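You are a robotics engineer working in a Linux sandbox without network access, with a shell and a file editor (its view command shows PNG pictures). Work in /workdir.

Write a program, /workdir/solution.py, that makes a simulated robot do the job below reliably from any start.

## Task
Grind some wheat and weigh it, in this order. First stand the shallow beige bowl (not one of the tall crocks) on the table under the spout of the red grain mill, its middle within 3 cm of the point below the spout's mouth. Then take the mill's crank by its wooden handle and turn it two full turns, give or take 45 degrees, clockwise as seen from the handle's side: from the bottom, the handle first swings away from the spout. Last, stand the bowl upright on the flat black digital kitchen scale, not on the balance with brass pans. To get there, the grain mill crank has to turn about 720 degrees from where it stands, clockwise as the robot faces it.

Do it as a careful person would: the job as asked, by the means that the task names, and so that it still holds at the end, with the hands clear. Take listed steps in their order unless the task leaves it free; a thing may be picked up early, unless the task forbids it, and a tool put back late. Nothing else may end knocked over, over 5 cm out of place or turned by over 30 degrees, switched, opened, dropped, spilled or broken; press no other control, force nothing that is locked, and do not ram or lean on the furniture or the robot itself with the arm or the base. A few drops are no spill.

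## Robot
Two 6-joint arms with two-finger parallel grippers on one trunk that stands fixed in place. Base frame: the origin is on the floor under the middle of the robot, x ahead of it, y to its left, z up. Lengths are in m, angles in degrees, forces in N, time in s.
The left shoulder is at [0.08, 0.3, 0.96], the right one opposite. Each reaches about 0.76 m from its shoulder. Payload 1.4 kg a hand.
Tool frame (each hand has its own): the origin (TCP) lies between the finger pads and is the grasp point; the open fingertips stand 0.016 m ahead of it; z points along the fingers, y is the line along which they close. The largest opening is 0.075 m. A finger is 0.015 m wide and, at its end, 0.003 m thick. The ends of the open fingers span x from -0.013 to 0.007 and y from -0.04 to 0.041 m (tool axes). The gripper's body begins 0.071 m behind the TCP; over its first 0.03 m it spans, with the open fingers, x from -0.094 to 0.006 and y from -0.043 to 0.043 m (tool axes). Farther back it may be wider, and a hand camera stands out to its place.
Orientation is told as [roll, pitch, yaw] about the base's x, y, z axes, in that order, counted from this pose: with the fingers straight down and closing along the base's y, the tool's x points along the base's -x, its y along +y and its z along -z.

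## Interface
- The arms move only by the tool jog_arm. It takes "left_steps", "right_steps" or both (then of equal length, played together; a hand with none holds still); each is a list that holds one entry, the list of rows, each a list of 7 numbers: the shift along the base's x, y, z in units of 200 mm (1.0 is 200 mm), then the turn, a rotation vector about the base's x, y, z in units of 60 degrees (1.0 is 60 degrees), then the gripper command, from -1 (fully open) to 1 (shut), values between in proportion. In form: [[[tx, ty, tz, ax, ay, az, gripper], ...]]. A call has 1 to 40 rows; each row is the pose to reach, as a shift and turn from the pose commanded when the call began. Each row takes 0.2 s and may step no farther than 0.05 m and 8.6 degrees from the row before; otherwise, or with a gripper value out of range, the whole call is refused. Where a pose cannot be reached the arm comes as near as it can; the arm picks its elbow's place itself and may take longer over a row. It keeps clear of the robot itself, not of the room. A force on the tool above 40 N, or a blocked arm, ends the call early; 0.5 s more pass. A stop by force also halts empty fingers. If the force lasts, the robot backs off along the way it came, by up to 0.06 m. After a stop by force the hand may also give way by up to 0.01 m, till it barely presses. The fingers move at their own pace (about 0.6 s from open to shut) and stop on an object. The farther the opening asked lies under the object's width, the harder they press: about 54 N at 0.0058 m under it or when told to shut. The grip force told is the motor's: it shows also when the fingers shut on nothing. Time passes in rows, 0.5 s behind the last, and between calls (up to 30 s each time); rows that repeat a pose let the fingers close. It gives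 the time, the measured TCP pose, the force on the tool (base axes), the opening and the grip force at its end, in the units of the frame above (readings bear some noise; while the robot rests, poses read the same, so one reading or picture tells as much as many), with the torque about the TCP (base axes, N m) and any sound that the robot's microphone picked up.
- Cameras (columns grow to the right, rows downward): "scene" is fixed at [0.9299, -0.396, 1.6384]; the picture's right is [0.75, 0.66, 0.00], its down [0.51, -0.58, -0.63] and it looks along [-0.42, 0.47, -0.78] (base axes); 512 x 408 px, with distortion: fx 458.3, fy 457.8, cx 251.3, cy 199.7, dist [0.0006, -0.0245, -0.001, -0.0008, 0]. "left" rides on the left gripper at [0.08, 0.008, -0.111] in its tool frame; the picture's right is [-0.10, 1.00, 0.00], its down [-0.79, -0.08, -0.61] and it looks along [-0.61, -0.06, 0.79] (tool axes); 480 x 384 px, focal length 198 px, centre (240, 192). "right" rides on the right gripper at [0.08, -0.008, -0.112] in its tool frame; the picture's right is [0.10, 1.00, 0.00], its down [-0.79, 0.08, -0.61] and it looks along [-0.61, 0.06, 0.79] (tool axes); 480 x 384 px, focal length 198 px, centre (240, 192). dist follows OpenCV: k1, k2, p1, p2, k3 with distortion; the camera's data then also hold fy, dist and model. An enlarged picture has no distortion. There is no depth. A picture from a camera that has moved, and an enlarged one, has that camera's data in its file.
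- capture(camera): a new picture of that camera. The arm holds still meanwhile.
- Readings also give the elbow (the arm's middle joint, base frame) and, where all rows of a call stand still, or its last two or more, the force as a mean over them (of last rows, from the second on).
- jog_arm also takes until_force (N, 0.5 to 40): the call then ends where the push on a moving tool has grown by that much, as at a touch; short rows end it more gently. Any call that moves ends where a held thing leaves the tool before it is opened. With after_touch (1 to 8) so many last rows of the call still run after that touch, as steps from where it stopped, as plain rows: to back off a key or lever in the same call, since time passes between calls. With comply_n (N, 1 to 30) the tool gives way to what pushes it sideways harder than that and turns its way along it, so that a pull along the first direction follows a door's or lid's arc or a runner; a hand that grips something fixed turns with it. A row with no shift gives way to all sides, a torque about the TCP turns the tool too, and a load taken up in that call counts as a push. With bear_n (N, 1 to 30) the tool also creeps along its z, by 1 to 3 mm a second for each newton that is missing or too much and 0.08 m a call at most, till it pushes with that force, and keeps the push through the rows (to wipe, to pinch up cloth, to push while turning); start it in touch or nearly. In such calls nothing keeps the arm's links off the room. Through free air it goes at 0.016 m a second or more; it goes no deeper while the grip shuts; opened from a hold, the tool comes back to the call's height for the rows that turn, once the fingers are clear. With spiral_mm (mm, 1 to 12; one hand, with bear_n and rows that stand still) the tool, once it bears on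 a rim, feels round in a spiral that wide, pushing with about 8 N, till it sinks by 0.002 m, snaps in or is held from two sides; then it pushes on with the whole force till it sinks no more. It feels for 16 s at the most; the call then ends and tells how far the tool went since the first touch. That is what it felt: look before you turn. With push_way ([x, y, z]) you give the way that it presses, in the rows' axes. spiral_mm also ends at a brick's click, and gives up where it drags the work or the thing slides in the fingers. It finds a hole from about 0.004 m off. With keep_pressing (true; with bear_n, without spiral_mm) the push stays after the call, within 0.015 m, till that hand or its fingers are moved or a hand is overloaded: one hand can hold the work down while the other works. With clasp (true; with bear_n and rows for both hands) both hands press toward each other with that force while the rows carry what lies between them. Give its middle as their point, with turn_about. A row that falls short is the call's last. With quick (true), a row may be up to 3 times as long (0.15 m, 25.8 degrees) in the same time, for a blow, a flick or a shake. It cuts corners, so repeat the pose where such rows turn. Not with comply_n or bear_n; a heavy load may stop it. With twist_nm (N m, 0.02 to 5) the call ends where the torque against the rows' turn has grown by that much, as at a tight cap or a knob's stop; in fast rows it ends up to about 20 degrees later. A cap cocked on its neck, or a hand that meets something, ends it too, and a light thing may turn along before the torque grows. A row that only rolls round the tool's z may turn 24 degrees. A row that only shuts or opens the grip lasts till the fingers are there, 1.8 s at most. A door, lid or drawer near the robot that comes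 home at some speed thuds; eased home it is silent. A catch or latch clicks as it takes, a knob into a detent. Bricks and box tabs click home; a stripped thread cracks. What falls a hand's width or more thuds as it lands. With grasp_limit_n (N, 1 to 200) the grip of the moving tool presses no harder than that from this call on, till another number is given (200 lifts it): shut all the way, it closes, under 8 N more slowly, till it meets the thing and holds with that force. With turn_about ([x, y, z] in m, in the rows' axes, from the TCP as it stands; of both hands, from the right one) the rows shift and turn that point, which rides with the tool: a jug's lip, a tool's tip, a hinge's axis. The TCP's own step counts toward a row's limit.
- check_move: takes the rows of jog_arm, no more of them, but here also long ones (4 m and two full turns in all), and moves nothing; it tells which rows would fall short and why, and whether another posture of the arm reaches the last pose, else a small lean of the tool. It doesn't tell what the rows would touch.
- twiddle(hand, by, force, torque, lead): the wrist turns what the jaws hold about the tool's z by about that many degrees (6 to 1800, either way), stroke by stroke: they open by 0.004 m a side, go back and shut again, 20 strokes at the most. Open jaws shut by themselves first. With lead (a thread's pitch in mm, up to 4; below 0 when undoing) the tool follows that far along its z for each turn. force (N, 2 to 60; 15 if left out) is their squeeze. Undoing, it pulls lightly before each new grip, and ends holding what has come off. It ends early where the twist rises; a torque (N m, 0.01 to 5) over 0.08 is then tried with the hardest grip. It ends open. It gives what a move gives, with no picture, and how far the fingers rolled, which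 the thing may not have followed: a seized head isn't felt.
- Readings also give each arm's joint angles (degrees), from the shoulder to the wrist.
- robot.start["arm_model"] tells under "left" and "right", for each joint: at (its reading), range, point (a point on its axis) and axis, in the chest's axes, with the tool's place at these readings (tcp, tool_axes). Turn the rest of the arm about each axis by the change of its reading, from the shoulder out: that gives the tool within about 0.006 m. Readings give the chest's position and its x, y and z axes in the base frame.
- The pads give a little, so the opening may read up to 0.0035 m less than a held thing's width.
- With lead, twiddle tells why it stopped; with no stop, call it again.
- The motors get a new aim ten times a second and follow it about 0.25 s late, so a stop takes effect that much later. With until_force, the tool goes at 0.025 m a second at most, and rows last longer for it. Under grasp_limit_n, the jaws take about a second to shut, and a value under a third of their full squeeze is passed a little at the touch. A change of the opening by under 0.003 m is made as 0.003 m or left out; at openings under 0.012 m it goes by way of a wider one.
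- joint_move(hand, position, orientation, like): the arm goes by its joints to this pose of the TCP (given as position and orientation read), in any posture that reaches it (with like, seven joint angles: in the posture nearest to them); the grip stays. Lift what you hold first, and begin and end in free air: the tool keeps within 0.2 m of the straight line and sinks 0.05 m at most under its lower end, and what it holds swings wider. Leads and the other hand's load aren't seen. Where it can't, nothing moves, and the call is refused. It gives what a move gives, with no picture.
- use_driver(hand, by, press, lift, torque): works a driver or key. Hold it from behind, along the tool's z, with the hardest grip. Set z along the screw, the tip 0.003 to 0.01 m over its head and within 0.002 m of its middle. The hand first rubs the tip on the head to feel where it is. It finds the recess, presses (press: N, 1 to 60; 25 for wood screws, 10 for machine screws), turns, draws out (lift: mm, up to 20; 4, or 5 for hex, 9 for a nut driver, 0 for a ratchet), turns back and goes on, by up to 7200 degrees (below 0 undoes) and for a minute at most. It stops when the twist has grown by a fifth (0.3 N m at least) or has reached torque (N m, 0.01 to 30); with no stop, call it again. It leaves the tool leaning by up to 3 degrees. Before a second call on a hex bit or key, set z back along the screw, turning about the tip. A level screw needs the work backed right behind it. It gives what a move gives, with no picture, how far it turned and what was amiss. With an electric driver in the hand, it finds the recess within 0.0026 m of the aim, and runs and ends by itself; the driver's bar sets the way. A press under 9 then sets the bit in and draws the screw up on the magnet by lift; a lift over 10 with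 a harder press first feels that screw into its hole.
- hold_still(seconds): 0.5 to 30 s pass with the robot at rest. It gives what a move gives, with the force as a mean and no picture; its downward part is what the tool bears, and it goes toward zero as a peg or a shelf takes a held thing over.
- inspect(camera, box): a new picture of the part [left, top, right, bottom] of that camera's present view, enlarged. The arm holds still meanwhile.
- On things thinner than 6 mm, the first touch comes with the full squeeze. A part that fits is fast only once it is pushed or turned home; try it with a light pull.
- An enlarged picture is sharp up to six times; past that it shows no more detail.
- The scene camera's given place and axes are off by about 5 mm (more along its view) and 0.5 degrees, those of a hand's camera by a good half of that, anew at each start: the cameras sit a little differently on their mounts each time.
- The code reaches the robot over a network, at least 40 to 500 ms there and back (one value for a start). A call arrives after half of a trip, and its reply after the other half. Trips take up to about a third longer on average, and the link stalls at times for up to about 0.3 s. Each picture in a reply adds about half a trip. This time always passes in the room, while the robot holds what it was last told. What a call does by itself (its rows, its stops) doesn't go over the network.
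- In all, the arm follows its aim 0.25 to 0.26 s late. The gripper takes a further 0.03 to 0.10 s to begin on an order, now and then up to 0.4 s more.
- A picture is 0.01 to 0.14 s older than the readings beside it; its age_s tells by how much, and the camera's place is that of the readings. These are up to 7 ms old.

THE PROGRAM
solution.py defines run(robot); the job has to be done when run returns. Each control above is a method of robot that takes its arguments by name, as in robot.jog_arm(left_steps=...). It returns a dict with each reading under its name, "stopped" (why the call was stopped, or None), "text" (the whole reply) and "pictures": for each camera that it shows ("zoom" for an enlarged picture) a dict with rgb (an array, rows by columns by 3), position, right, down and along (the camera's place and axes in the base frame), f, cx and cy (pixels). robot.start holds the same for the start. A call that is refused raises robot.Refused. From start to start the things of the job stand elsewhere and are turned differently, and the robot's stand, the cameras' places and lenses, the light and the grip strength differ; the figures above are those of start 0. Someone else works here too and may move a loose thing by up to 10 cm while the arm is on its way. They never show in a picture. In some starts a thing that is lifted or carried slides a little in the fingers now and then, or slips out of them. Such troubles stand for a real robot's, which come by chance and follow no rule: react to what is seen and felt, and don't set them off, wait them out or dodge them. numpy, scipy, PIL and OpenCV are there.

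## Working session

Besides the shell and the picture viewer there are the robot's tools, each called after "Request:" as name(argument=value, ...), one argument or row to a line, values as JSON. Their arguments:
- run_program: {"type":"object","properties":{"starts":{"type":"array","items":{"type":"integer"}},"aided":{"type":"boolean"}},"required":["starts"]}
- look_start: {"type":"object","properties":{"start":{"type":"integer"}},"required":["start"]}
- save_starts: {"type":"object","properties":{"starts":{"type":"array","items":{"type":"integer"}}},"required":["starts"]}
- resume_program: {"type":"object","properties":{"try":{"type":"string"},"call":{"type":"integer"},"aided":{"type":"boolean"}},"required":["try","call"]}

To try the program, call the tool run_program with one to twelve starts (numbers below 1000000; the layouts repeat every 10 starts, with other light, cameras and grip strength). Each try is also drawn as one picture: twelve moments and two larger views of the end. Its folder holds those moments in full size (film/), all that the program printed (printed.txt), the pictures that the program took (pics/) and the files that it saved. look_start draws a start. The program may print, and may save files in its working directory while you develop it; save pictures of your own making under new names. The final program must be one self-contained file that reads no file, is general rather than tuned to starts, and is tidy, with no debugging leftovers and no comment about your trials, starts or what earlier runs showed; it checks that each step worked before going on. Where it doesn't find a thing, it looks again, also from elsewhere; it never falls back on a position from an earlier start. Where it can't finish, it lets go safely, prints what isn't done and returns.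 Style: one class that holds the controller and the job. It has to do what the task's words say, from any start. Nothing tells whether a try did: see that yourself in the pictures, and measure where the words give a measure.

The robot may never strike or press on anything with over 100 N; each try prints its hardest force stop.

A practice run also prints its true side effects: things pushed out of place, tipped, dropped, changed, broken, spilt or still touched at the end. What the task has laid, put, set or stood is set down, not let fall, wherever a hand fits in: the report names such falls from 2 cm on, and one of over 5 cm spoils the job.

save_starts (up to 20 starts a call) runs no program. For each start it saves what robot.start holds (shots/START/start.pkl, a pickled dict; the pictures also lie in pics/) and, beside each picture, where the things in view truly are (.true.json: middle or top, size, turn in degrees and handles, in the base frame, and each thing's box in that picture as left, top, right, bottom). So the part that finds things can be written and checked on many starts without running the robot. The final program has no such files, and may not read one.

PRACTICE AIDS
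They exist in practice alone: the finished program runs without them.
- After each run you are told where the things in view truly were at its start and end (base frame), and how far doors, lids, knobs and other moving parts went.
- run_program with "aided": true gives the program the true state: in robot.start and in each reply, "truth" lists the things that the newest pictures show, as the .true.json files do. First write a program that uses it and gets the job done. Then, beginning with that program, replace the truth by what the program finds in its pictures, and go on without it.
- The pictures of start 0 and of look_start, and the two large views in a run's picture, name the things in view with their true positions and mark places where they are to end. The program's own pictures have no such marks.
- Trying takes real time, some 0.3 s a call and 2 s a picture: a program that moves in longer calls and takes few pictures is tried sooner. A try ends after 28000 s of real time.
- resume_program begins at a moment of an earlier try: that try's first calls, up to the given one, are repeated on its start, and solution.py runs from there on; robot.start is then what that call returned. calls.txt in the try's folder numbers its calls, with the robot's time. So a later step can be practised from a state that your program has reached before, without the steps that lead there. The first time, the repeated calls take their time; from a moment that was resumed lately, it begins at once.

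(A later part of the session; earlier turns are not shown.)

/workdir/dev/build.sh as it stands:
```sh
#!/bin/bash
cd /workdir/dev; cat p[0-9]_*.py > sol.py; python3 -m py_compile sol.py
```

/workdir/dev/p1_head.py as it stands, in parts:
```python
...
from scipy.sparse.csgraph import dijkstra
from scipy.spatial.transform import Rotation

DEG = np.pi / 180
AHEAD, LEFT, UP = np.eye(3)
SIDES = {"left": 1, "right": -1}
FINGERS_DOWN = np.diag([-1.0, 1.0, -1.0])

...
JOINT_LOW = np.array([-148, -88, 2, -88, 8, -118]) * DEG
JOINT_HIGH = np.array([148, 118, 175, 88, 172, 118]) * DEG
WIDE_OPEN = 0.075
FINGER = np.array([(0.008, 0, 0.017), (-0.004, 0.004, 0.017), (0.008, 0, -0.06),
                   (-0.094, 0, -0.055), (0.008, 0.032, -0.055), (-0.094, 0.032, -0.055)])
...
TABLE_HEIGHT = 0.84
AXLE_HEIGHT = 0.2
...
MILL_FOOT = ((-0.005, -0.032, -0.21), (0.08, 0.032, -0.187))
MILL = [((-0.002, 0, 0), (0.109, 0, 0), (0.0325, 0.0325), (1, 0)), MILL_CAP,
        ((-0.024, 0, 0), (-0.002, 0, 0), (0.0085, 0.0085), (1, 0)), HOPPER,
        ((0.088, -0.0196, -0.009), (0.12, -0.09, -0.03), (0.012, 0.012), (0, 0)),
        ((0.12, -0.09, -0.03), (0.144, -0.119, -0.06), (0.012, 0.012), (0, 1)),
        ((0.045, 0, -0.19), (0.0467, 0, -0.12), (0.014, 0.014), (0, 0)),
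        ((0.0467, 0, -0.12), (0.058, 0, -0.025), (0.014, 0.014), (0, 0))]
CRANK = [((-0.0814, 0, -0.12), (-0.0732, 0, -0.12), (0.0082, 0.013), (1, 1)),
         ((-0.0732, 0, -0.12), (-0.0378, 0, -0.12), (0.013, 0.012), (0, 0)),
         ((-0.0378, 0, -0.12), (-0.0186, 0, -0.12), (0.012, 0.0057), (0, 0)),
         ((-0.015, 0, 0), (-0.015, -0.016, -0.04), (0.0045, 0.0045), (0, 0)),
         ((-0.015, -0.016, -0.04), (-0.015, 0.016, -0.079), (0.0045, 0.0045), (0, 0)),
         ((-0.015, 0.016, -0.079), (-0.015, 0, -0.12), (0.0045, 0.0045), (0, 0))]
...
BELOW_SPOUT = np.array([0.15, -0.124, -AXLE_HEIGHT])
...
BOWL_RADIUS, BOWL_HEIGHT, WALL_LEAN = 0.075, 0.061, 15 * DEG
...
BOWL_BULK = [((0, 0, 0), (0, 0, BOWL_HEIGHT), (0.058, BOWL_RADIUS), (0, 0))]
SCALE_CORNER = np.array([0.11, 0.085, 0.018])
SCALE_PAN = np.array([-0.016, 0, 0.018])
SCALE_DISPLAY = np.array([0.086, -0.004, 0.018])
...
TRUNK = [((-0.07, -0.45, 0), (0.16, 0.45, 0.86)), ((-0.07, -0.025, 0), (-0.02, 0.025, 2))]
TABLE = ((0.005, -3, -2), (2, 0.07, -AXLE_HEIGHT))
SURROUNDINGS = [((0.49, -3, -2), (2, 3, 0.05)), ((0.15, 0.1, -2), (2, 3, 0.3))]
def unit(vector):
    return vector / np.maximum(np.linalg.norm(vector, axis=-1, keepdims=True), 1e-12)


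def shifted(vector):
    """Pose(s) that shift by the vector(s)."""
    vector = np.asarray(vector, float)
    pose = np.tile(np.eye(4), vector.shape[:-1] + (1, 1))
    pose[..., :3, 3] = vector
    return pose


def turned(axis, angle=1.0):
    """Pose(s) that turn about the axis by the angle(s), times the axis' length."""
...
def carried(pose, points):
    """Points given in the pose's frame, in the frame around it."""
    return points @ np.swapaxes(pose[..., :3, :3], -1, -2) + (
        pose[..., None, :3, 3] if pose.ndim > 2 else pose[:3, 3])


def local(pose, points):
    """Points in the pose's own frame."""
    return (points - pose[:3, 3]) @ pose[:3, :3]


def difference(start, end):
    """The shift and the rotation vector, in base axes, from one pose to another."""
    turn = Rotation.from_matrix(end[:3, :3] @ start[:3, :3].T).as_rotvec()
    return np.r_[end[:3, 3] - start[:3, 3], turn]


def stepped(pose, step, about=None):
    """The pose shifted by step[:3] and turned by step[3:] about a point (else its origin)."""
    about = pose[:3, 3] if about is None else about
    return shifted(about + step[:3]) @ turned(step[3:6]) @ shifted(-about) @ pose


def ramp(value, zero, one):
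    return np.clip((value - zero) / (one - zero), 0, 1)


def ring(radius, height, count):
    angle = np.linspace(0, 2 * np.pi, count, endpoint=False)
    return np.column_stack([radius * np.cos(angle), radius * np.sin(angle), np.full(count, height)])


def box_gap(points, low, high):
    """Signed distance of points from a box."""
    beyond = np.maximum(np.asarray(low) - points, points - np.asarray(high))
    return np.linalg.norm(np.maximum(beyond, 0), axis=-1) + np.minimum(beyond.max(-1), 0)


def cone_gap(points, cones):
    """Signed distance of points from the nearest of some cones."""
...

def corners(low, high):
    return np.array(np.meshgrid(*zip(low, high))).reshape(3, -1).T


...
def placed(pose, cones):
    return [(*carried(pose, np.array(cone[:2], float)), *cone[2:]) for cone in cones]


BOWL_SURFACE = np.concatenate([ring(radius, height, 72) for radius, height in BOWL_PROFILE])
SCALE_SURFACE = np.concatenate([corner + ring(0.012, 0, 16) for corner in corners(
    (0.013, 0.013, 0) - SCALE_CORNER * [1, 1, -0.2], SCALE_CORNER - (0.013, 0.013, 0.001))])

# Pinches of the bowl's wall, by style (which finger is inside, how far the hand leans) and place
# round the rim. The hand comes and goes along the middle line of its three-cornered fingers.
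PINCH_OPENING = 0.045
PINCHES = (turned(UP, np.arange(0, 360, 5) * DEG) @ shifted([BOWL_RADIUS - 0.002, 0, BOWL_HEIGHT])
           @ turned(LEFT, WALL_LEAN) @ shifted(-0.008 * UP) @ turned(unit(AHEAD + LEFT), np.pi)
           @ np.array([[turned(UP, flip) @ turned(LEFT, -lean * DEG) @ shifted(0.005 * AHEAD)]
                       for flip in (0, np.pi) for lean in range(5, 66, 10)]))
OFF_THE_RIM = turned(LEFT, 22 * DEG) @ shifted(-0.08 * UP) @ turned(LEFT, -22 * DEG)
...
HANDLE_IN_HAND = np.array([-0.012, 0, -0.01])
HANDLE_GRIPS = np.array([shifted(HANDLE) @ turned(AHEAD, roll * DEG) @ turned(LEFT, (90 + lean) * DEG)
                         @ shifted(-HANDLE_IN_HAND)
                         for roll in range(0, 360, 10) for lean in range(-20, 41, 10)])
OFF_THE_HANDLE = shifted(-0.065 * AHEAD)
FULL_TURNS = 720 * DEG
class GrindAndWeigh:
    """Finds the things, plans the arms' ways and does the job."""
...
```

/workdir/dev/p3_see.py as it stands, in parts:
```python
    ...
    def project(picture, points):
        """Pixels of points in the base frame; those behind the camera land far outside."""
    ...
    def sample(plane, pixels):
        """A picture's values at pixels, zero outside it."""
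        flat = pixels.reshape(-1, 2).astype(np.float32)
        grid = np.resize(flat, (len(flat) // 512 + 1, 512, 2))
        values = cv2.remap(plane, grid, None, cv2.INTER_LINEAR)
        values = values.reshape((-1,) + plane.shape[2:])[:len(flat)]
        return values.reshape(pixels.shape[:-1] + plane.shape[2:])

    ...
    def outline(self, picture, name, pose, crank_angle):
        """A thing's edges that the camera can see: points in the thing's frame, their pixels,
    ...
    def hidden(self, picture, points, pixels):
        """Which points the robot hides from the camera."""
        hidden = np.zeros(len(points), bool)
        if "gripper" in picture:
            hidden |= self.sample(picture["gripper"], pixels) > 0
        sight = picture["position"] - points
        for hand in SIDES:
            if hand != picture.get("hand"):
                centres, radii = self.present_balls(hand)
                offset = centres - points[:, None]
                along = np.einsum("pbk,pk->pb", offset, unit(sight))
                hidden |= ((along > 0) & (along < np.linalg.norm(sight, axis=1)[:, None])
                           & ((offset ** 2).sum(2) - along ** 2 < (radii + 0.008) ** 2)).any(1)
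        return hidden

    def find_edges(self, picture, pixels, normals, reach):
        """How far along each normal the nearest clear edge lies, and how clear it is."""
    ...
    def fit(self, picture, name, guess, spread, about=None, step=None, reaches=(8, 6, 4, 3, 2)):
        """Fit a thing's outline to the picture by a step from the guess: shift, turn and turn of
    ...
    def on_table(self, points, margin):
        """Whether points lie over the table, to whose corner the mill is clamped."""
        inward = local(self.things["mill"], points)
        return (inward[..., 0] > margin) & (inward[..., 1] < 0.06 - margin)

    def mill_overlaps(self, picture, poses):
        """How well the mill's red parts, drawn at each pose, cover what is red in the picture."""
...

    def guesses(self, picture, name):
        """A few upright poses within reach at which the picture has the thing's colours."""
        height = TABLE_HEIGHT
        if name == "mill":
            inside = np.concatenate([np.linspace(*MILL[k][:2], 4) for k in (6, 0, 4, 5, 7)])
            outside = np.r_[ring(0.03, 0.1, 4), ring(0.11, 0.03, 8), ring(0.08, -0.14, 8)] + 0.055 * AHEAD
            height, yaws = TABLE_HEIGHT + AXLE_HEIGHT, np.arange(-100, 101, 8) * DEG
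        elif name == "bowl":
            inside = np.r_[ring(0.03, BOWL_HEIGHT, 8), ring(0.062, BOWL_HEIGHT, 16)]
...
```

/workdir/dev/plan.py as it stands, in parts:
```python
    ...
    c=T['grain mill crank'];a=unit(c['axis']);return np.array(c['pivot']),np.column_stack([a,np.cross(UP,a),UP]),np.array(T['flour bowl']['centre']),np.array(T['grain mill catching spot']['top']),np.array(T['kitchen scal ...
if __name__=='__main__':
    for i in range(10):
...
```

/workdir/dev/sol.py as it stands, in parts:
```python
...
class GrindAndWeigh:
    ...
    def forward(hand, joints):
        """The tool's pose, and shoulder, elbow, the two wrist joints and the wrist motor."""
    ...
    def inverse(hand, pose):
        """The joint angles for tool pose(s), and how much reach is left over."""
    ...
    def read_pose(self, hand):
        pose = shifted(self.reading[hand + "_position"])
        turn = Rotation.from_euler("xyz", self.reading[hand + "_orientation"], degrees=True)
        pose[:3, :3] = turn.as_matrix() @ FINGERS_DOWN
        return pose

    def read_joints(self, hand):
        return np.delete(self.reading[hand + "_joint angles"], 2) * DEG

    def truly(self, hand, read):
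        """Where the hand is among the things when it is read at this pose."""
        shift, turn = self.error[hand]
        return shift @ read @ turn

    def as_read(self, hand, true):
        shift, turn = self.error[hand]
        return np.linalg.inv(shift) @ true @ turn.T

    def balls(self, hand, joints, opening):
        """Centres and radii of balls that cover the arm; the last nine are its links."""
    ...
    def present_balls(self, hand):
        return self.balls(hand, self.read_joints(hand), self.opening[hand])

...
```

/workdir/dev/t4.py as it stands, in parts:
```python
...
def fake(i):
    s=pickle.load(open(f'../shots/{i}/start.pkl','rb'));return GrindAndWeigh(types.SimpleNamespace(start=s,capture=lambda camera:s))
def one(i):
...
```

```bash
cd /workdir/dev; export OMP_NUM_THREADS=1; python3 - <<'EOF'
s=open('p3_see.py').read()
a=s.index('    def guesses(')
s=s[:a]+'''    def colour_score(self, picture, name, poses):
        """How much more of its colour there is within a thing at each pose than around it."""
        inside, outside = (self.project(picture, carried(poses, probes)) for probes in PROBES[name])
        score = self.sample(picture[name], inside).mean(-1) - self.sample(picture[name], outside).mean(-1)
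        if name == "bowl":
            light = [np.median(self.sample(picture["planes"], pixels)[..., 0], -1) for pixels in (inside, outside)]
            score = score * ramp(light[0] - light[1], -0.05, 0.08)
        return score

    def guesses(self, picture, name):
        """A few upright poses within reach at which the picture has the thing's colours."""
        height = TABLE_HEIGHT + AXLE_HEIGHT * (name == "mill")
        yaws = {"mill": range(-100, 101, 8), "bowl": [0], "scale": range(0, 180, 10)}[name]
        places = np.mgrid[0:1.1:0.008, -1.1:1.1:0.008, height:height + 1].reshape(3, -1).T
        places = places[np.hypot(places[:, 0] - 0.06, abs(places[:, 1]) - 0.3) < 1.0]
        if name != "mill":
            places = places[self.on_table(places, 0.03)]
        nearby = cv2.dilate(picture[name], np.ones((25, 25)))
        middles = self.project(picture, places + PROBES[name][0].mean(0) * UP)
        places = places[self.sample(nearby, middles) > 0.7]
        if len(places) == 0:
            return []
        poses = shifted(places) @ turned(UP, np.array(yaws) * DEG)[:, None]
        scores = np.array([self.colour_score(picture, name, row) for row in poses])
        poses = poses.reshape(-1, 4, 4)[np.argsort(-scores, axis=None)[:1200]]
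        if name == "mill":
            poses = poses[np.argsort(-self.mill_overlaps(picture, poses))]
        guesses = []
        while len(guesses) < 5 and len(poses):
            guesses.append(poses[0])
            poses = poses[(np.linalg.norm(poses[:, :3, 3] - poses[0, :3, 3], axis=1) > 0.025)
                          | (poses[:, :3, 0] @ poses[0, :3, 0] < np.cos(12 * DEG))]
        return guesses

    def floor_below(self, places):
        """The height of what a bowl would stand on at these places: the scale or the table."""
        if "scale" not in self.things:
            return TABLE_HEIGHT
        over = (abs(local(self.things["scale"], places))[..., :2] < SCALE_CORNER[:2]).all(-1)
        return TABLE_HEIGHT + SCALE_CORNER[2] * over

    def locate(self, picture, name, guesses=None, tilt=0.5 * DEG):
        """Look for a thing in the picture, and note its pose if it is there."""
        tilt = max(tilt, 3 * DEG * ("hand" in picture))
        spread = np.array([0.02, 0.02, 0.015, tilt, tilt, 10 * DEG, 2 * DEG])
        best, pose, rise = 0, None, 0
        for guess in self.guesses(picture, name) if guesses is None else guesses:
            match, step = self.fit(picture, name, guess, spread)
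            colour = self.colour_score(picture, name, stepped(guess, step))
            if match > 0.7 and colour > 0.15 and abs(step[2]) < 0.05 and match + colour > best:
                best, pose, rise = match + colour, stepped(guess, step), step[2]
                self.last_match, self.last_dz = match, colour / 10
        if pose is None:
            return False
        place, sight = pose[:3, 3], pose[:3, 3] - picture["position"]
        if name == "mill":
            self.scene_shift = self.scene_shift - rise * UP * ("hand" not in picture)
            pose = shifted(place - rise * UP) @ turned(UP, np.arctan2(pose[1, 0], pose[0, 0]))
        elif name == "scale":
            place = place + sight * (TABLE_HEIGHT - place[2]) / sight[2]
            both = shifted(place) @ turned(UP, np.arctan2(pose[1, 0], pose[0, 0]) + np.array([0, np.pi]))
            ends = self.project(picture, carried(both, SCALE_DISPLAY + ring(0.009, 0, 8)))
            paleness = np.median(self.sample(picture["planes"], ends), axis=1) @ [1, -2, 1]
            pose = both[paleness.argmax()]
        elif pose[2, 2] > np.cos(8 * DEG):
            pose = shifted(place + sight * (self.floor_below(place) - place[2]) / sight[2])
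        self.things[name] = pose
        return True

    def crank_match(self, picture, mill, angle):
        """How many more of the crank's edges are in the picture at this angle than are missing."""
        _, pixels, normals, moving, _ = self.outline(picture, "mill", mill, angle)
        if not moving.any():
            return 0
        distance, strength = self.find_edges(picture, pixels[moving], normals[moving], 3)
        return (2 * np.exp(-0.5 * (distance / 1.5) ** 2) * ramp(strength, 0.03, 0.08) - 0.8).sum()

    def measure(self, picture, name):
        """Fit a thing near where the hand's camera should see it: the match and the step."""
        pose, eye = self.things[name], picture["position"]
        points, _, normals, moving, share = self.outline(picture, name, pose, self.crank_angle)
        if share < 0.15:
            return 0.0, np.zeros(7)
        shifts = np.mgrid[-0.03:0.031:0.005, -0.03:0.031:0.005, -0.02:0.021:0.005].reshape(3, -1).T
        pixels = self.project(picture, carried(pose, points[~moving][::2]) + shifts[:, None])
        across = 2.5 * normals[~moving][::2]
        planes = cv2.GaussianBlur(picture["planes"], (0, 0), 1.5)
        slopes = np.linalg.norm(self.sample(planes, pixels + across) - self.sample(planes, pixels - across), axis=-1)
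        scores = np.minimum(slopes, 0.2).mean(1) * (1 - (np.linalg.norm(shifts, axis=1) / 0.09) ** 2)
        spread = np.array([0.015, 0.015, 0.012, 3 * DEG, 3 * DEG, 3 * DEG, 6 * DEG])
        fits = []
        for _ in range(4):
            shift = shifts[scores.argmax()]
            scores[np.linalg.norm(shifts - shift, axis=1) < 0.011] = 0
            fits.append(self.fit(picture, name, pose, spread, eye, np.r_[shift, np.zeros(4)], (10, 8, 6, 4, 3, 2)))
        return max(fits, key=lambda fit: fit[0] - 0.005 * ((fit[1] / spread) ** 2).sum())

    def find_crank(self, picture, mill):
        """Note the crank's angle, within half a turn of the last one known, if it can be seen."""
        angles = self.crank_angle + np.arange(-180, 180, 4) * DEG
        matches = [self.crank_match(picture, mill, angle) for angle in angles]
        if max(matches) > 15:
            self.crank_angle = angles[np.argmax(matches)]
        return max(matches) > 15

    def correct(self, hand, name):
        """Look at a thing with the hand's camera and learn from it where the hand truly is."""
        picture = self.picture(hand)
        match, step = self.measure(picture, name)
        if match < 0.62:
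            return False
        seen = stepped(self.things[name], step, picture["position"])
        if name == "mill":
            self.crank_angle += step[6]
            if not self.find_crank(picture, seen):
                return False
        read = self.read_pose(hand)
        true = self.things[name] @ np.linalg.inv(seen) @ self.truly(hand, read)
        shift = shifted(true[:3, 3] - read[:3, 3])
        self.error[hand] = shift, np.linalg.inv(shift @ read) @ true
        return True

'''
open('p3_see.py','w').write(s)
s=open('p1_head.py').read()
s=s.replace('''# Pinches of the bowl's''','''# Points that have each thing's colour, and points around it that don't.
SQUARE = ring(1, 0, 24) / abs(ring(1, 0, 24)).max(1, keepdims=True)
PROBES = {"mill": (np.concatenate([np.linspace(*MILL[k][:2], 4) for k in (0, 4, 5, 6, 7)]),
                   np.r_[ring(0.03, 0.1, 4), ring(0.11, 0.03, 8), ring(0.08, -0.14, 8)] + 0.055 * AHEAD),
          "bowl": (np.r_[ring(0.03, BOWL_HEIGHT, 8), ring(0.062, BOWL_HEIGHT, 16)], ring(0.092, BOWL_HEIGHT, 24)),
          "scale": (np.r_[0.5 * SQUARE[::3], SQUARE] * (SCALE_CORNER - 0.015) + 0.015 * UP,
                    SQUARE * (SCALE_CORNER + 0.02) + 0.01 * UP)}

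# Pinches of the bowl's''')
s=s.replace("(0.013, 0.013, 0) - SCALE_CORNER * [1, 1, -0.2], SCALE_CORNER - (0.013, 0.013, 0.001))","(0.014, 0.014, 0) - SCALE_CORNER * [1, 1, -0.2], SCALE_CORNER - (0.014, 0.014, 0.001))")
open('p1_head.py','w').write(s)
EOF
./build.sh; python3 t4.py 'range(80)'
cat > p4_move.py <<'EOF'
    # ------------------------------------------------------------------ room to move

    def room(self, points, ignore=()):
        """How far points are from the robot's trunk, the furniture and the things."""
        gaps = [box_gap(points, *box) for box in TRUNK]
        if "mill" in self.things:
            inward = local(self.things["mill"], points)
            crank = [] if "crank" in ignore else placed(turned(AHEAD, self.crank_angle), CRANK)
            boxes = [MILL_FOOT] + SURROUNDINGS + self.beyond_scale + [TABLE] * ("table" not in ignore)
            gaps += [cone_gap(inward, MILL + crank)] + [box_gap(inward, *box) for box in boxes]
        if "scale" in self.things and "scale" not in ignore:
            gaps.append(box_gap(local(self.things["scale"], points), -SCALE_CORNER, SCALE_CORNER))
        if "bowl" in self.things and "bowl" not in ignore:
            gaps.append(cone_gap(local(self.things["bowl"], points), BOWL_BULK))
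        return np.min(gaps, 0)

    def ease(self, hand, poses, opening, ignore=()):
        """How easily the hand reaches each pose: 1 with room to spare, 0 or less not at all."""
        joints, slack = self.inverse(hand, self.as_read(hand, poses))
        margin = np.minimum(joints - JOINT_LOW, JOINT_HIGH - joints).min(-1)
        ease = np.clip(np.minimum(margin / (15 * DEG), slack / 0.025), -1, 1)
        centres, radii = self.balls(hand, joints[ease > 0], opening)
        ease[ease > 0] = np.minimum(ease[ease > 0], (self.room(centres, ignore) - radii).min(-1) / 0.03)
        return ease

    def route(self, hand, goal):
        """Joint angles along a way to the goal that keeps clear of everything, or None."""
        others, their_radii = self.present_balls(OTHER[hand])

        def survey(joints):
            centres, radii = self.balls(hand, joints, self.opening[hand])
            apart = cdist(centres.reshape(-1, 3), others) - their_radii - 0.02
            return centres, np.minimum(self.room(centres), apart.min(1).reshape(centres.shape[:-1])) - radii

        ends = np.array([self.read_joints(hand), goal])
        end_centres, end_gaps = survey(ends)

        def free(joints):
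            centres, gaps = survey(joints)
            gone = np.linalg.norm(centres[:, None] - end_centres, axis=-1)
            return (gaps > np.minimum(0.04, (end_gaps + 0.25 * gone).min(1)) - 0.004).all(1)

        def leg(start, end):
            return np.linspace(start, end, int(np.linalg.norm((end - start) * JOINT_LEVER) / 0.015) + 2)

        for count in (0, 300, 900):
            nodes = ends[0] + np.clip(self.random.uniform(-0.4, 1.4, (count, 1)), 0, 1) * (goal - ends[0])
            nodes += self.random.normal(size=(count, 6)) * self.random.uniform(0.05, 0.7, (count, 1))
            nodes = np.clip(nodes, JOINT_LOW + 3 * DEG, JOINT_HIGH - 3 * DEG)
            nodes = np.r_[ends, nodes[free(nodes)]]
            costs = cdist(nodes * JOINT_LEVER, nodes * JOINT_LEVER) ** 1.6 + 1e-9
            checked = np.zeros(costs.shape, bool)
            for _ in range(150):
                total, before = dijkstra(costs, indices=1, return_predecessors=True)
                if np.isinf(total[0]):
                    break
                chain = [0]
                while chain[-1] != 1:
                    chain.append(before[chain[-1]])
                for a, b in zip(chain, chain[1:]):
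                    if not checked[a, b] and not free(leg(nodes[a], nodes[b])).all():
                        costs[a, b] = costs[b, a] = np.inf
                    checked[a, b] = checked[b, a] = True
                if np.isfinite(costs[chain[:-1], chain[1:]]).all():
                    way = []
                    while len(chain) > 1:
                        legs = [leg(nodes[chain[0]], nodes[k]) for k in chain[1:]]
                        skip = next(k for k in reversed(range(len(legs))) if k == 0 or free(legs[k]).all())
                        way.append(legs[skip])
                        chain = chain[skip + 1:]
                    return np.concatenate(way)
        return None

    # ------------------------------------------------------------------ moving

    def play(self, hand, poses, opening=None, pace=0.02, **options):
        """Aim the hand at these poses, as read, one after another. False if it was stopped."""
        self.parked.discard(hand)
        if opening is not None:
            self.opening[hand] = opening
        grip = 1 - 2 * self.opening[hand] / WIDE_OPEN
        way = [self.aim[hand]]
        for pose in poses:
            start, step = way[-1], difference(way[-1], pose)
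            count = int(max(np.linalg.norm(step[:3]) / pace, np.linalg.norm(step[3:]) / (7 * DEG))) + 1
            way += [stepped(start, step * (k + 1) / count) for k in range(count)]
        for first in range(1, len(way), 24):
            part = way[first:first + 24]
            rows = [[*(difference(self.aim[hand], pose) / ROW_UNITS).tolist(), grip] for pose in part]
            self.reading = self.robot.jog_arm(**{hand + "_steps": [rows]}, **options)
            self.aim[hand] = part[-1]
            if self.reading["stopped"] or any("out of reach" in key for key in self.reading):
                self.aim[hand], self.lead[hand] = self.read_pose(hand), np.zeros(6)
                return False
        return True

    def move(self, hand, poses, **options):
        """Lead the hand through true poses."""
        return self.play(hand, [stepped(self.as_read(hand, pose), self.lead[hand]) for pose in poses], **options)

    def whereabouts(self, hand):
        return self.truly(hand, self.read_pose(hand))

    def settle(self, hand, pose, within=0.003):
        """Aim past a true pose by as much as the soft joints fall short of it."""
        for attempt in range(4):
            miss = difference(self.read_pose(hand), self.as_read(hand, pose))
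            far = max(np.linalg.norm(miss[:3]), 0.1 * np.linalg.norm(miss[3:]))
            if far < within or far > 0.035 or attempt == 3:
                return far < 0.012
            self.lead[hand] = self.lead[hand] + 0.8 * miss
            if not self.move(hand, [pose]):
                return False

    def relax(self, hand):
        """Aim at where the hand is, so that it pushes on nothing."""
        self.lead[hand] = np.zeros(6)
        self.play(hand, [self.read_pose(hand)])

    def grip(self, hand, opening):
        """Set the fingers; gives the width at which they come to rest."""
        self.play(hand, [self.aim[hand]], opening)
        return self.reading[hand + "_grip_width"]

    def travel(self, hand, joints):
        """Take the empty hand through free air to a posture."""
        way = self.route(hand, joints)
        self.lead[hand] = np.zeros(6)
        return way is not None and self.play(hand, self.forward(hand, way[1:])[0], pace=0.03)

    def go(self, hand, pose, opening):
        """Take the empty hand to a true pose, with the other one out of the way."""
        self.park(OTHER[hand])
        if self.opening[hand] != opening:
            self.grip(hand, opening)
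        return self.travel(hand, self.inverse(hand, self.as_read(hand, pose))[0])

    def park(self, hand):
        """Fold the arm up at its own side, where it hides least from the scene camera."""
        if hand in self.parked:
            return
        centres, radii = self.balls(hand, PARKING, WIDE_OPEN)
        costs = 0.2 * PARKING[:, 0] - 30 * np.minimum((self.room(centres) - radii).min(1), 0.06)
        if "mill" in self.things:
            places = [carried(self.things["mill"], BELOW_SPOUT)] + [pose[:3, 3] for pose in self.things.values()]
            points = np.concatenate([place + ring(0.09, 0.02, 8) for place in places])
            eye = self.robot.start["pictures"]["scene"]["position"]
            costs += [5 * shadowed(points, eye, balls, radii + 0.02).mean() for balls in centres]
        if any(self.travel(hand, joints) for joints in PARKING[np.argsort(costs)[:3]]):
            self.parked.add(hand)

EOF
python3 - <<'EOF'
s=open('p1_head.py').read()
s=s.replace("from scipy.spatial.transform","from scipy.spatial.distance import cdist\nfrom scipy.spatial.transform")
s=s.replace('''FINGERS_DOWN =''','''OTHER = {"left": "right", "right": "left"}
ROW_UNITS = np.repeat([0.2, 60 * DEG], 3)
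FINGERS_DOWN =''')
s=s.replace('''WIDE_OPEN = 0.075
''','''JOINT_LEVER = np.array([0.55, 0.55, 0.45, 0.25, 0.2, 0.12])
PARKING = np.array([(-swing, lift, 75 - lift, 65, 90, 0)
                    for swing in (10, 35, 60, 85) for lift in (-30, -55)]) * DEG
WIDE_OPEN = 0.075
''')
s=s.replace('''def corners(''','''def shadowed(points, eye, centres, radii):
    """Which points lie behind any of the balls, seen from the eye."""
    offset = centres - points[:, None]
    along = np.einsum("pbk,pk->pb", offset, unit(eye - points))
    return ((along > 0) & (along < np.linalg.norm(eye - points, axis=1)[:, None])
            & ((offset ** 2).sum(2) - along ** 2 < radii ** 2)).any(1)


def corners(''')
open('p1_head.py','w').write(s)
s=open('p3_see.py').read()
a=s.index('        sight = picture["position"] - points\n');b=s.index('        return hidden')
s=s[:a]+'''        for hand in SIDES:
            if hand != picture.get("hand"):
                centres, radii = self.present_balls(hand)
                hidden |= shadowed(points, picture["position"], centres, radii + 0.008)
'''+s[b:]
open('p3_see.py','w').write(s)
EOF
./build.sh
```

```text
time 1.043310710787773
median [[0.91, 1.79, -0.41, -0.04, 77.85], [0.96, -2.39, 0.96, 0.0, 93.58], [0.97, -0.45, 0.51, 0.11, 87.01]]
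median abs [[0.91, 4.77, 4.46, 0.29, 77.85], [0.96, 2.46, 2.5, 0.0, 93.58], [0.97, 1.82, 3.35, 0.31, 87.01]]
p90 [[0.94, 11.41, 12.51, 0.96, 85.32], [0.98, 5.05, 5.81, 0.0, 98.34], [0.99, 6.64, 7.09, 0.65, 97.24]]
25 [[0.92, 5.3, 4.35, 0.79, 77.64], [0.98, 1.31, 3.95, 0.0, 86.09], [0.97, 13.04, 11.43, 0.19, 91.28]]
35 [[0.9, 20.38, 9.37, -0.62, 80.39], [0.94, -6.01, -9.43, 0.0, 94.92], [0.88, -10.53, -11.42, -0.72, 82.33]]
66 [[0.89, 8.04, -17.94, -1.03, 78.39], [0.96, -3.46, 9.33, 0.0, 93.34], [0.97, -1.89, 10.97, -0.14, 91.47]]
```

```bash
cd /workdir/dev; export OMP_NUM_THREADS=1; cat > p5_job.py <<'EOF'
    # ------------------------------------------------------------------ finding the things

    def spot(self, picture, name):
        """Look for a thing where it last was, then anywhere, and for a bowl that lies aslant."""
        return (name in self.things and self.locate(picture, name, [self.things[name]])
                or self.locate(picture, name)
                or name == "bowl" and self.locate(picture, name, tilt=12 * DEG))

    def find(self, *names):
        """Find things from the scene camera, again with the arms folded away, then from the hands."""
        missing = list(names)
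        views = [("scene", None)] * 2 + [(hand, joints) for joints in LOOKOUTS for hand in SIDES]
        for index, (camera, joints) in enumerate(views):
            for hand in SIDES if index else ():
                if hand != camera:
                    self.park(hand)
            if joints is not None and not self.travel(camera, joints):
                continue
            picture = self.picture(camera)
            missing = [name for name in missing if not self.spot(picture, name)]
            if not missing:
                return
        raise RuntimeError("the " + missing[0] + " is nowhere to be seen")

    def stays(self, name):
        """False if the scene camera shows that a loose thing is no longer where it was."""
        before = self.things[name]
        if self.spot(self.picture("scene"), name) and np.linalg.norm(difference(before, self.things[name])[:3]) > 0.02:
            return False
        self.things[name] = before
        return True

    # ------------------------------------------------------------------ the bowl

    def bowl_way(self, start, end):
        """Poses of the bowl from one place to another, just clear of the table and the scale."""
        places = np.linspace(start[:3, 3], end, 24)
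        gap = box_gap(local(self.things["scale"], places), -SCALE_CORNER, SCALE_CORNER)
        places[:, 2] = TABLE_HEIGHT + CARRYING_HEIGHT + SCALE_CORNER[2] * ramp(gap, 0.11, 0.075)
        return np.r_[[start], shifted(places), [shifted(end)]]

    def pinch_ease(self, hand, bowl):
        """The ease of all pinches of a standing bowl, with coming and going."""
        return np.minimum(*(self.ease(hand, bowl @ PINCHES @ back, PINCH_OPENING, ["bowl"])
                            for back in (np.eye(4), OFF_THE_RIM)))

    def plan_carry(self, hand, way, held=None):
        """The best pinch for each pose of the way: the least ease, the style, the places round the rim.

        The bowl is round, so the hand may swivel it as it goes. A pinch that is held is kept."""
        ease = self.ease(hand, way[:, None, None] @ PINCHES, 0.01, ["bowl"])
        ease[-1] = self.pinch_ease(hand, way[-1])
        if held is None:
            ease[0] = self.pinch_ease(hand, way[0])
        costs = np.exp(-6 * ease)
        total = 8 * costs[0]
        if held is not None:
            total = np.full(total.shape, np.inf)
            total[held] = 0
        choices = []
        for index in range(1, len(way)):
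            swivels = np.array([0] if index in (1, len(way) - 1) else [0, 1, -1, 2, -2])
            options = np.array([np.roll(total, swivel, 1) + 0.004 * swivel ** 2 for swivel in swivels])
            choices.append(swivels[options.argmin(0)])
            total = options.min(0) + costs[index] * (8 if index == len(way) - 1 else 1)
        style, *places = np.unravel_index(total.argmin(), total.shape)
        for choice in reversed(choices):
            places.insert(0, (places[0] - choice[style, places[0]]) % total.shape[1])
        return ease[np.arange(len(way)), style, places].min(), style, places

    def stopover(self, end):
        """A free place on the table between two carries that is easier than one: its ease and place."""
        def easiest(bowl):
            return np.array([self.pinch_ease(hand, bowl).max(1) for hand in SIDES])

        here, there = easiest(self.things["bowl"]), easiest(shifted(end))
        places = carried(self.things["mill"], np.mgrid[0.09:0.4:0.04, -0.32:-0.04:0.04, -AXLE_HEIGHT:0].reshape(3, -1).T)
        places = places[self.room(places[:, None] + BOWL_SURFACE[::6], ["bowl", "table"]).min(1) > 0.02]
        eases = [min(np.minimum(here, between).max(), np.minimum(between, there).max())
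                 for between in map(easiest, shifted(places))]
        return max(zip(eases, places), key=lambda option: option[0], default=(-1, end))

    def face_bowl(self, hand, pose, opening):
        """Go to a pose near the bowl and take the hand's bearings. False if the bowl has moved."""
        if not self.go(hand, pose, opening) or not self.stays("bowl"):
            return False
        if self.correct(hand, "bowl"):
            return self.settle(hand, pose, 0.006)
        self.spot(self.picture(hand), "bowl")
        return False

    def set_down(self, hand, pose):
        """Lower the held bowl till it stands, and take the load off the arm."""
        self.move(hand, [shifted(-0.004 * UP) @ pose], pace=0.005)
        for _ in range(6):
            height = self.read_pose(hand)[2, 3]
            if not self.play(hand, [shifted(-0.008 * UP) @ self.aim[hand]], pace=0.004):
                break
            if height - self.read_pose(hand)[2, 3] < 0.003:
                break
        self.relax(hand)

    def let_go_of_bowl(self, hand):
        self.grip(hand, PINCH_OPENING)
        self.move(hand, [self.whereabouts(hand) @ OFF_THE_RIM], pace=0.01)

    def holds_bowl(self, hand):
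        return 0.001 < self.reading[hand + "_grip_width"] < 0.016

    def carry_bowl(self, hand, way, style, places, goal):
        """Pinch the bowl's wall, carry it along the way and stand it at the end."""
        poses = way @ PINCHES[style, places]
        if not self.face_bowl(hand, poses[0] @ OFF_THE_RIM, PINCH_OPENING):
            return
        if self.move(hand, poses[:1], pace=0.01) and self.settle(hand, poses[0]):
            self.grip(hand, 0)
            going = self.holds_bowl(hand) and self.move(hand, poses[1:2], pace=0.005)
            if going:
                self.settle(hand, poses[1], 0.005)
                going = self.move(hand, poses[2:-1], pace=0.012) and self.holds_bowl(hand)
            if going:
                self.settle(hand, poses[-2], 0.004)
                self.things["bowl"] = way[-2]
                if goal == self.on_scale and not self.stays("scale"):
                    way = self.bowl_way(way[-2], goal())
                    ease, style, places = self.plan_carry(hand, way, (style, places[-2]))
                    poses = way @ PINCHES[style, places]
                    self.move(hand, poses[1:-1], pace=0.012)
                    self.settle(hand, poses[-2], 0.004)
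                self.things["bowl"] = way[-1]
            if self.holds_bowl(hand):
                self.set_down(hand, poses[-1] if going else self.whereabouts(hand))
        self.let_go_of_bowl(hand)

    def under_spout(self):
        return carried(self.things["mill"], BELOW_SPOUT)

    def on_scale(self):
        return carried(self.things["scale"], SCALE_PAN)

    def bowl_stands(self, place, within):
        bowl = self.things["bowl"]
        return np.linalg.norm(bowl[:3, 3] - place) < within and bowl[2, 2] > np.cos(DEG)

    def bring_bowl(self, goal, within):
        """Stand the bowl at the place that goal() gives, till the scene camera shows it there."""
        for _ in range(10):
            self.find("bowl", "scale")
            if self.bowl_stands(goal(), within):
                return
            way = self.bowl_way(self.things["bowl"], goal())
            (ease, style, places), hand = max((self.plan_carry(hand, way), hand) for hand in SIDES)
            heading = goal
            if ease < 0.3:
                relayed, place = self.stopover(goal())
                if relayed > ease + 0.1:
                    way, heading = self.bowl_way(self.things["bowl"], place), None
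                    (ease, style, places), hand = max((self.plan_carry(hand, way), hand) for hand in SIDES)
            if ease > 0.1:
                self.carry_bowl(hand, way, style, places, heading)
            else:
                raise RuntimeError("the bowl is out of reach")
            self.park(hand)
        raise RuntimeError("the bowl could not be stood in its place")

    # ------------------------------------------------------------------ the crank

    def plan_stroke(self, last_hand):
        """The next stroke's hand, grip and end angle, such that the rest can be done as well.

        A wrist can't follow a whole turn, and a free crank stays only near its top or bottom."""
        grid = 10 * DEG
        poses = self.things["mill"] @ turned(AHEAD, np.arange(36) * grid)[:, None] @ HANDLE_GRIPS
        backed = self.things["mill"] @ OFF_THE_HANDLE @ np.linalg.inv(self.things["mill"]) @ poses
        held = np.array([self.ease(hand, poses, 0.026, ["crank"]) for hand in SIDES])
        free = np.array([np.minimum(*(self.ease(hand, near, WIDE_OPEN, ["crank"]) for near in (poses, backed)))
                         for hand in SIDES])
        final = round(FULL_TURNS / grid)
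        now = min(round(self.crank_angle / grid), final - 1)
        stops = [k for k in range(now + 1, final + 1) if k % 18 in (0, 2, 16)]
        costs, strokes = {final: 0}, {}
        for start in reversed([now] + stops[:-1]):
            costs[start] = np.inf
            for end in (k for k in stops if start < k <= start + 22):
                ease = np.minimum(held[:, np.arange(start, end + 2) % 36].min(1),
                                  np.minimum(free[:, start % 36], free[:, end % 36]))
                ease -= 0.1 * np.array([hand != last_hand for hand in SIDES])[:, None] + 0.003 * HANDLE_LEANS
                side, grip = np.unravel_index(ease.argmax(), ease.shape)
                cost = costs[end] + 1 + 0.15 * (end % 18 > 0) + 30 * np.exp(-7 * ease.max())
                if cost < costs[start]:
                    costs[start], strokes[start] = cost, (list(SIDES)[side], HANDLE_GRIPS[grip], end * grid)
        return strokes[now]

    def felt_angle(self, hand, near):
        """The crank's angle by the place of the hand that holds it."""
        _, y, z = local(self.things["mill"], carried(self.whereabouts(hand), HANDLE_IN_HAND))
        return near + (np.arctan2(y, -z) - near + np.pi) % (2 * np.pi) - np.pi

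    def stroke(self, hand, grip, end):
        """Take the handle, turn the crank on to an angle, let go and look where it stands."""
        mill = self.things["mill"]
        back = mill @ OFF_THE_HANDLE @ np.linalg.inv(mill)

        def holding(angle):
            return mill @ turned(AHEAD, angle) @ grip

        planned = self.crank_angle
        if not self.go(hand, back @ holding(planned), WIDE_OPEN) or not self.correct(hand, "mill"):
            return False
        if abs(self.crank_angle - planned) > 12 * DEG:
            return True
        start = holding(self.crank_angle)
        self.move(hand, [back @ start])
        self.settle(hand, back @ start, 0.006)
        if self.move(hand, [start], pace=0.012) and self.settle(hand, start, 0.004):
            if 0.017 < self.grip(hand, 0) < 0.034:
                aimed, turning = self.crank_angle, True
                while turning and self.crank_angle < end - 3 * DEG and aimed < end + 25 * DEG:
                    target = max(end, aimed + end - self.crank_angle) if aimed >= end else min(end, aimed + 140 * DEG)
                    angles = np.linspace(aimed, target, int((target - aimed) / (6 * DEG)) + 2)
                    turning = self.move(hand, holding(angles[1:]))
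                    aimed, self.crank_angle = target, self.felt_angle(hand, (aimed + target) / 2)
                    turning &= self.reading[hand + "_grip_width"] > 0.017 and aimed - self.crank_angle < 30 * DEG
                self.relax(hand)
            self.grip(hand, WIDE_OPEN)
        self.move(hand, [back @ self.whereabouts(hand)], pace=0.012)
        return self.correct(hand, "mill")

    def grind(self):
        """Turn the crank twice round, stroke by stroke, with the bowl under the spout."""
        hand = "left"
        for _ in range(20):
            if self.crank_angle > FULL_TURNS - 15 * DEG:
                return
            if not self.stays("bowl"):
                self.bring_bowl(self.under_spout, 0.017)
            hand, grip, end = self.plan_stroke(hand)
            if not self.stroke(hand, grip, end):
                self.park(hand)
                self.find_crank(self.picture("scene"), self.things["mill"])
        raise RuntimeError("the crank could not be turned all the way")

    # ------------------------------------------------------------------ the job

    def look_around(self):
        self.find("mill")
        self.find("bowl", "scale")
        far_side = local(self.things["mill"], carried(self.things["scale"], SCALE_SURFACE))[:, 1].min()
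        self.beyond_scale = [((0.08, -3, -2), (2, far_side - 0.04, -0.04))]

    def work(self):
        steps = [("finding the mill, the bowl and the scale", self.look_around),
                 ("standing the bowl under the spout", lambda: self.bring_bowl(self.under_spout, 0.017)),
                 ("turning the crank twice", self.grind),
                 ("standing the bowl on the scale", lambda: self.bring_bowl(self.on_scale, 0.025))]
        for index, (_, step) in enumerate(steps):
            try:
                step()
            except (RuntimeError, self.robot.Refused) as trouble:
                print(f"Stopped: {trouble}. Not done:", "; ".join(name for name, _ in steps[index:]))
                return
        print("The wheat is ground and the bowl stands on the scale.")


def run(robot):
    GrindAndWeigh(robot).work()
EOF
python3 - <<'EOF'
s=open('p1_head.py').read()
s=s.replace('''WIDE_OPEN = 0.075
''','''LOOKOUTS = np.array([(swing, -20, 100, 84, 90, 0) for swing in (10, -25, 45)]) * DEG
WIDE_OPEN = 0.075
''')
s=s.replace("PINCH_OPENING = 0.045\n","PINCH_OPENING, CARRYING_HEIGHT = 0.045, 0.017\n")
s=s.replace("OFF_THE_HANDLE =","HANDLE_LEANS = abs(np.arcsin(HANDLE_GRIPS[:, 0, 0]) / DEG - 10)\nOFF_THE_HANDLE =")
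open('p1_head.py','w').write(s)
EOF
cat > wrap.py <<'EOF'


# ---- dev logging only
import pickle, time, traceback
np.set_printoptions(suppress=True, linewidth=200, precision=3)
MM = np.array([1e3] * 3 + [1 / DEG] * 4)
class Spy:
    def __init__(s, robot): s.r = robot; s.start = robot.start; s.Refused = robot.Refused; s.job = None; s.n = 0
    def jog_arm(s, **kw):
        rep = s.r.jog_arm(**kw); s.n += 1; s.last = rep
        extra = [f'{k}={v}' for k, v in rep.items() if 'reach' in k or 'sound' in k or 'heard' in k]
        if rep['stopped'] or extra: print('   !! call', s.n, rep['stopped'], extra)
        return rep
    def capture(s, **kw):
        rep = s.r.capture(**kw); s.n += 1; s.truth = rep.get('truth', []); return rep
class Logged(GrindAndWeigh):
    depth = 0; log = []
    def state(s, h):
        d = difference(s.aim[h], s.read_pose(h)) * MM[:6]
        return f"P{s.read_pose(h)[:3,3]} off{d.round().astype(int)} F{np.round(s.reading[h+'_contact_force']).astype(int)} w{s.reading[h+'_grip_width']} f{s.reading[h+'_finger_force']}"
    def picture(s, camera):
        p = super().picture(camera)
        s.log.append(dict(camera=camera, n=s.robot.n, pic={k: v for k, v in p.items() if k not in ('planes', 'mill', 'bowl', 'scale', 'brass', 'gripper')}, reading={k: v for k, v in s.reading.items() if k not in ('pictures', 'truth')},
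                          things=dict(s.things), error=dict(s.error), opening=dict(s.opening), crank=s.crank_angle, truth=s.robot.truth))
        tr = {t['name']: t for t in s.robot.truth}; txt = ''
        if 'flour bowl' in tr: txt += f" bowl {tr['flour bowl']['centre']} tilt {tr['flour bowl']['tilt']}"
        if 'grain mill crank' in tr: txt += f" crank {tr['grain mill crank']['now']}"
        print('  ' * s.depth + f'[pic {len(s.log)-1} call {s.robot.n} {camera}]{txt}')
        return p
    def measure(s, picture, name):
        m, st = super().measure(picture, name); print('  ' * s.depth + f'measure {name} {m:.2f} {(st*MM).round(1)}'); s.log[-1]['fit'] = (name, m, st); return m, st
    def locate(s, picture, name, *a, **k):
        ok = super().locate(picture, name, *a, **k)
        print('  ' * s.depth + f'locate {name} {"near" if a else k or "any"} ' + (f'{s.things[name][:3,3]} tilt {np.degrees(np.arccos(min(1,s.things[name][2,2]))):.0f} match {s.last_match:.2f}' if ok else 'NO'))
        if ok: s.log[-1].setdefault('found', {})[name] = s.things[name]
        return ok
def logged(name, show):
    f = getattr(GrindAndWeigh, name)
    def g(s, *a, **k):
        if name == 'park' and a[0] in s.parked: return
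        if show == 'enter': print('  ' * s.depth + f'> {name}', *[x for x in a if isinstance(x, (str, float, np.integer))])
        s.depth += 1
        try: r = f(s, *a, **k)
        finally: s.depth -= 1
        if show != 'enter': print('  ' * s.depth + f"{name} {show(s, a, r)} (call {s.robot.n}, t {s.reading['t']})")
        return r
    setattr(Logged, name, g)
for n in ('carry_bowl', 'stroke', 'bring_bowl', 'grind', 'draw_bowl'):
    if hasattr(GrindAndWeigh, n): logged(n, 'enter')
for n in ('go', 'park', 'grip', 'relax', 'set_down', 'move'): logged(n, lambda s, a, r: f'{a[0]} {r} ' + s.state(a[0]))
logged('settle', lambda s, a, r: f'{r} miss {(difference(s.as_read(a[0], a[1]), s.read_pose(a[0])) * MM[:6]).round(1)}')
logged('correct', lambda s, a, r: f'{r} shift {(s.error[a[0]][0][:3,3]*1e3).round(1)} turn {Rotation.from_matrix(s.error[a[0]][1][:3,:3]).as_rotvec(degrees=True).round(1)} crank {s.crank_angle/DEG:.1f}')
logged('plan_carry', lambda s, a, r: f'{a[0]} ease {r[0]:.2f} style {r[1]} places {r[2][0]}..{r[2][-1]}')
logged('stopover', lambda s, a, r: f'{r}')
logged('plan_stroke', lambda s, a, r: f'{r[0]} to {r[2]/DEG:.0f}')
def run(robot):
    job = Logged(Spy(robot))
    try: MAIN(job)
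    except Exception: print(traceback.format_exc())
    pickle.dump(job.log, open('log.pkl', 'wb'))
    print('.' * 3000)
MAIN = lambda job: job.work()
EOF
cat > dev.sh <<'EOF'
#!/bin/bash
cd /workdir/dev; ./build.sh; cat sol.py wrap.py $1 > ../solution.py; python3 -m py_compile ../solution.py
EOF
chmod +x dev.sh; sed -i "/print('.' \* 3000)/d" wrap.py; ./dev.sh
cat > fakerobot.py <<'EOF'
# kinematic stand-in: checks plans and code paths offline (pictures are replaced by perfect knowledge)
import sys,pickle,time
from sol import *
from plan import layout
class Fake:
    Refused=ValueError
    def __init__(s,i):
        s.start=pickle.load(open(f'../shots/{i}/start.pkl','rb'));s.rep=dict(s.start);s.rows=0;s.calls=0
        j=GrindAndWeigh(s);s.pose=dict(j.aim)
    def capture(s,camera): return s.start
    def jog_arm(s,**kw):
        h='left' if 'left_steps' in kw else 'right';rows=np.array(kw[h+'_steps'][0]);s.rows+=len(rows);s.calls+=1
        P=[stepped(s.pose[h],r[:6]*ROW_UNITS) for r in rows];s.pose[h]=P[-1];q,sl=GrindAndWeigh.inverse(h,np.array(P))
        if sl.min()<0 or (q<JOINT_LOW-2*DEG).any() or (q>JOINT_HIGH+2*DEG).any(): print('   LIMIT',sl.min())
        r=s.rep=dict(s.rep,stopped=None);r[h+'_position']=P[-1][:3,3];r[h+'_orientation']=Rotation.from_matrix(P[-1][:3,:3]@FINGERS_DOWN).as_euler('xyz',degrees=True)
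        r[h+'_joint angles']=np.insert(q[-1]/DEG,2,0);w=(1-rows[-1,6])/2*.075
        r[h+'_grip_width']=w if w>0 else (0.024 if P[-1][2,3]>0.915 or local(s.job.things['mill'],P[-1][:3,3])[0]<0 else 0.004);return r
class Blind(GrindAndWeigh):
    blind=False
    def find(s,*n):
        if not s.blind: super().find(*n)
    def stays(s,n): return True
    def correct(s,h,n): return True
    def look_around(s): super().look_around();s.blind=True
    def plan_carry(s,*a):
        r=super().plan_carry(*a);s.say.append(f'{a[0][0]}{r[0]:.2f}/{r[1]}');return r
    def plan_stroke(s,*a):
        r=super().plan_stroke(*a);s.say.append(f'{r[0][0]}>{r[2]/DEG:.0f}');return r
    def stopover(s,*a):
        r=super().stopover(*a);s.say.append(f'relay{r[0]:.2f}');return r
    def route(s,*a):
        t=time.time();r=super().route(*a)
        if r is None or time.time()-t>2: s.say.append(f'ROUTE {a[0]} {r is not None} {time.time()-t:.1f}')
        return r
def one(i):
    t=time.time();f=Fake(i);j=f.job=Blind(f);j.say=[];j.work();print(i,' '.join(j.say),'rows',f.rows,'calls',f.calls,f'{time.time()-t:.0f}s',flush=True)
if __name__=='__main__':
    from multiprocessing import Pool
    Pool(2).map(one,eval(sys.argv[1]),1)
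EOF
time python3 fakerobot.py 'range(10)'
```

```text
Stopped: the bowl could not be stood in its place. Not done: standing the bowl on the scale
1 l0.94/12 r-1.00/0 l>160 l>200 l>360 l>520 l>560 l>720 l0.97/12 r-1.00/13 l0.97/12 r-1.00/13 l0.97/12 r-1.00/13 l0.97/12 r-1.00/13 l0.97/12 r-1.00/13 l0.97/12 r-1.00/13 l0.97/12 r-1.00/13 l0.97/12 r-1.00/13 l0.97/12 r-1.00/13 l0.97/12 r-1.00/13 rows 3060 calls 232 12s
Stopped: the bowl could not be stood in its place. Not done: standing the bowl on the scale
0 l0.93/12 r-1.00/0 l>160 l>200 l>360 l>520 l>560 l>720 l0.19/13 r-1.00/13 relay0.99 l0.97/12 r-1.00/6 l0.51/6 r1.00/6 l0.51/6 r1.00/6 l0.51/6 r1.00/6 l0.51/6 r1.00/6 l0.51/6 r1.00/6 l0.51/6 r1.00/6 l0.51/6 r1.00/6 l0.51/6 r1.00/6 l0.51/6 r1.00/6 rows 3140 calls 246 13s
Stopped: the bowl could not be stood in its place. Not done: standing the bowl on the scale
3 l-1.00/6 r0.96/11 l>180 l>360 l>540 l>720 l0.19/13 r0.85/4 l0.19/13 r0.85/4 l0.19/13 r0.85/4 l0.19/13 r0.85/4 l0.19/13 r0.85/4 l0.19/13 r0.85/4 l0.19/13 r0.85/4 l0.19/13 r0.85/4 l0.19/13 r0.85/4 l0.19/13 r0.85/4 rows 2802 calls 210 9s
Stopped: the bowl is out of reach. Not done: standing the bowl under the spout; turning the crank twice; standing the bowl on the scale
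4 l-1.00/0 r-1.00/13 relay-1.00 rows 0 calls 0 2s
Stopped: the bowl could not be stood in its place. Not done: standing the bowl on the scale
5 l-1.00/6 r0.93/12 l>180 l>360 l>540 l>720 l-1.00/6 r0.99/12 l-1.00/6 r0.99/12 l-1.00/6 r0.99/12 l-1.00/6 r0.99/12 l-1.00/6 r0.99/12 l-1.00/6 r0.99/12 l-1.00/6 r0.99/12 l-1.00/6 r0.99/12 l-1.00/6 r0.99/12 l-1.00/6 r0.99/12 rows 2819 calls 216 12s
Stopped: the bowl could not be stood in its place. Not done: standing the bowl on the scale
6 l-1.00/13 r0.90/12 l>180 l>360 l>540 l>720 l-1.00/13 r0.92/5 l-1.00/13 r0.92/5 l-1.00/13 r0.92/5 l-1.00/13 r0.92/5 l-1.00/13 r0.92/5 l-1.00/13 r0.92/5 l-1.00/13 r0.92/5 l-1.00/13 r0.92/5 l-1.00/13 r0.92/5 l-1.00/13 r0.92/5 rows 2788 calls 212 9s
Stopped: the bowl could not be stood in its place. Not done: standing the bowl on the scale
7 l-1.00/6 r0.93/12 l>180 l>360 l>540 l>720 l-1.00/13 r0.87/12 l-1.00/13 r0.87/12 l-1.00/13 r0.87/12 l-1.00/13 r0.87/12 l-1.00/13 r0.87/12 l-1.00/13 r0.87/12 l-1.00/13 r0.87/12 l-1.00/13 r0.87/12 l-1.00/13 r0.87/12 l-1.00/13 r0.87/12 rows 3088 calls 216 10s
Stopped: the crank could not be turned all the way. Not done: turning the crank twice; standing the bowl on the scale
2 l-1.00/13 r0.11/13 relay0.11 r>20 r>160 ROUTE right False 1.1 r>20 r>160 ROUTE right False 1.3 r>20 r>160 ROUTE right False 1.0 r>20 r>160 ROUTE right False 1.0 r>20 r>160 ROUTE right False 0.9 r>20 r>160 ROUTE right False 0.9 r>20 r>160 ROUTE right False 1.2 r>20 r>160 ROUTE right False 1.0 r>20 r>160 ROUTE right False 1.0 r>20 r>160 ROUTE right False 1.2 rows 3492 calls 231 56s
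Stopped: the bowl could not be stood in its place. Not done: standing the bowl on the scale
8 l0.28/12 r-1.00/0 relay0.42 l0.28/12 r-1.00/6 l0.97/12 r-1.00/6 l>160 l>200 l>360 l>520 l>560 l>720 l0.10/12 r-1.00/13 relay0.99 l0.97/12 r-1.00/6 l1.00/6 r1.00/6 l1.00/6 r1.00/6 l1.00/6 r1.00/6 l1.00/6 r1.00/6 l1.00/6 r1.00/6 l1.00/6 r1.00/6 l1.00/6 r1.00/6 l1.00/6 r1.00/6 l1.00/6 r1.00/6 rows 3307 calls 269 13s
Stopped: the bowl is out of reach. Not done: standing the bowl under the spout; turning the crank twice; standing the bowl on the scale
9 l-1.00/0 r-0.19/6 relay-0.09 l-1.00/6 r-0.19/6 rows 0 calls 0 2s
real	1m10.170s
user	2m13.978s
sys	0m2.554s
```

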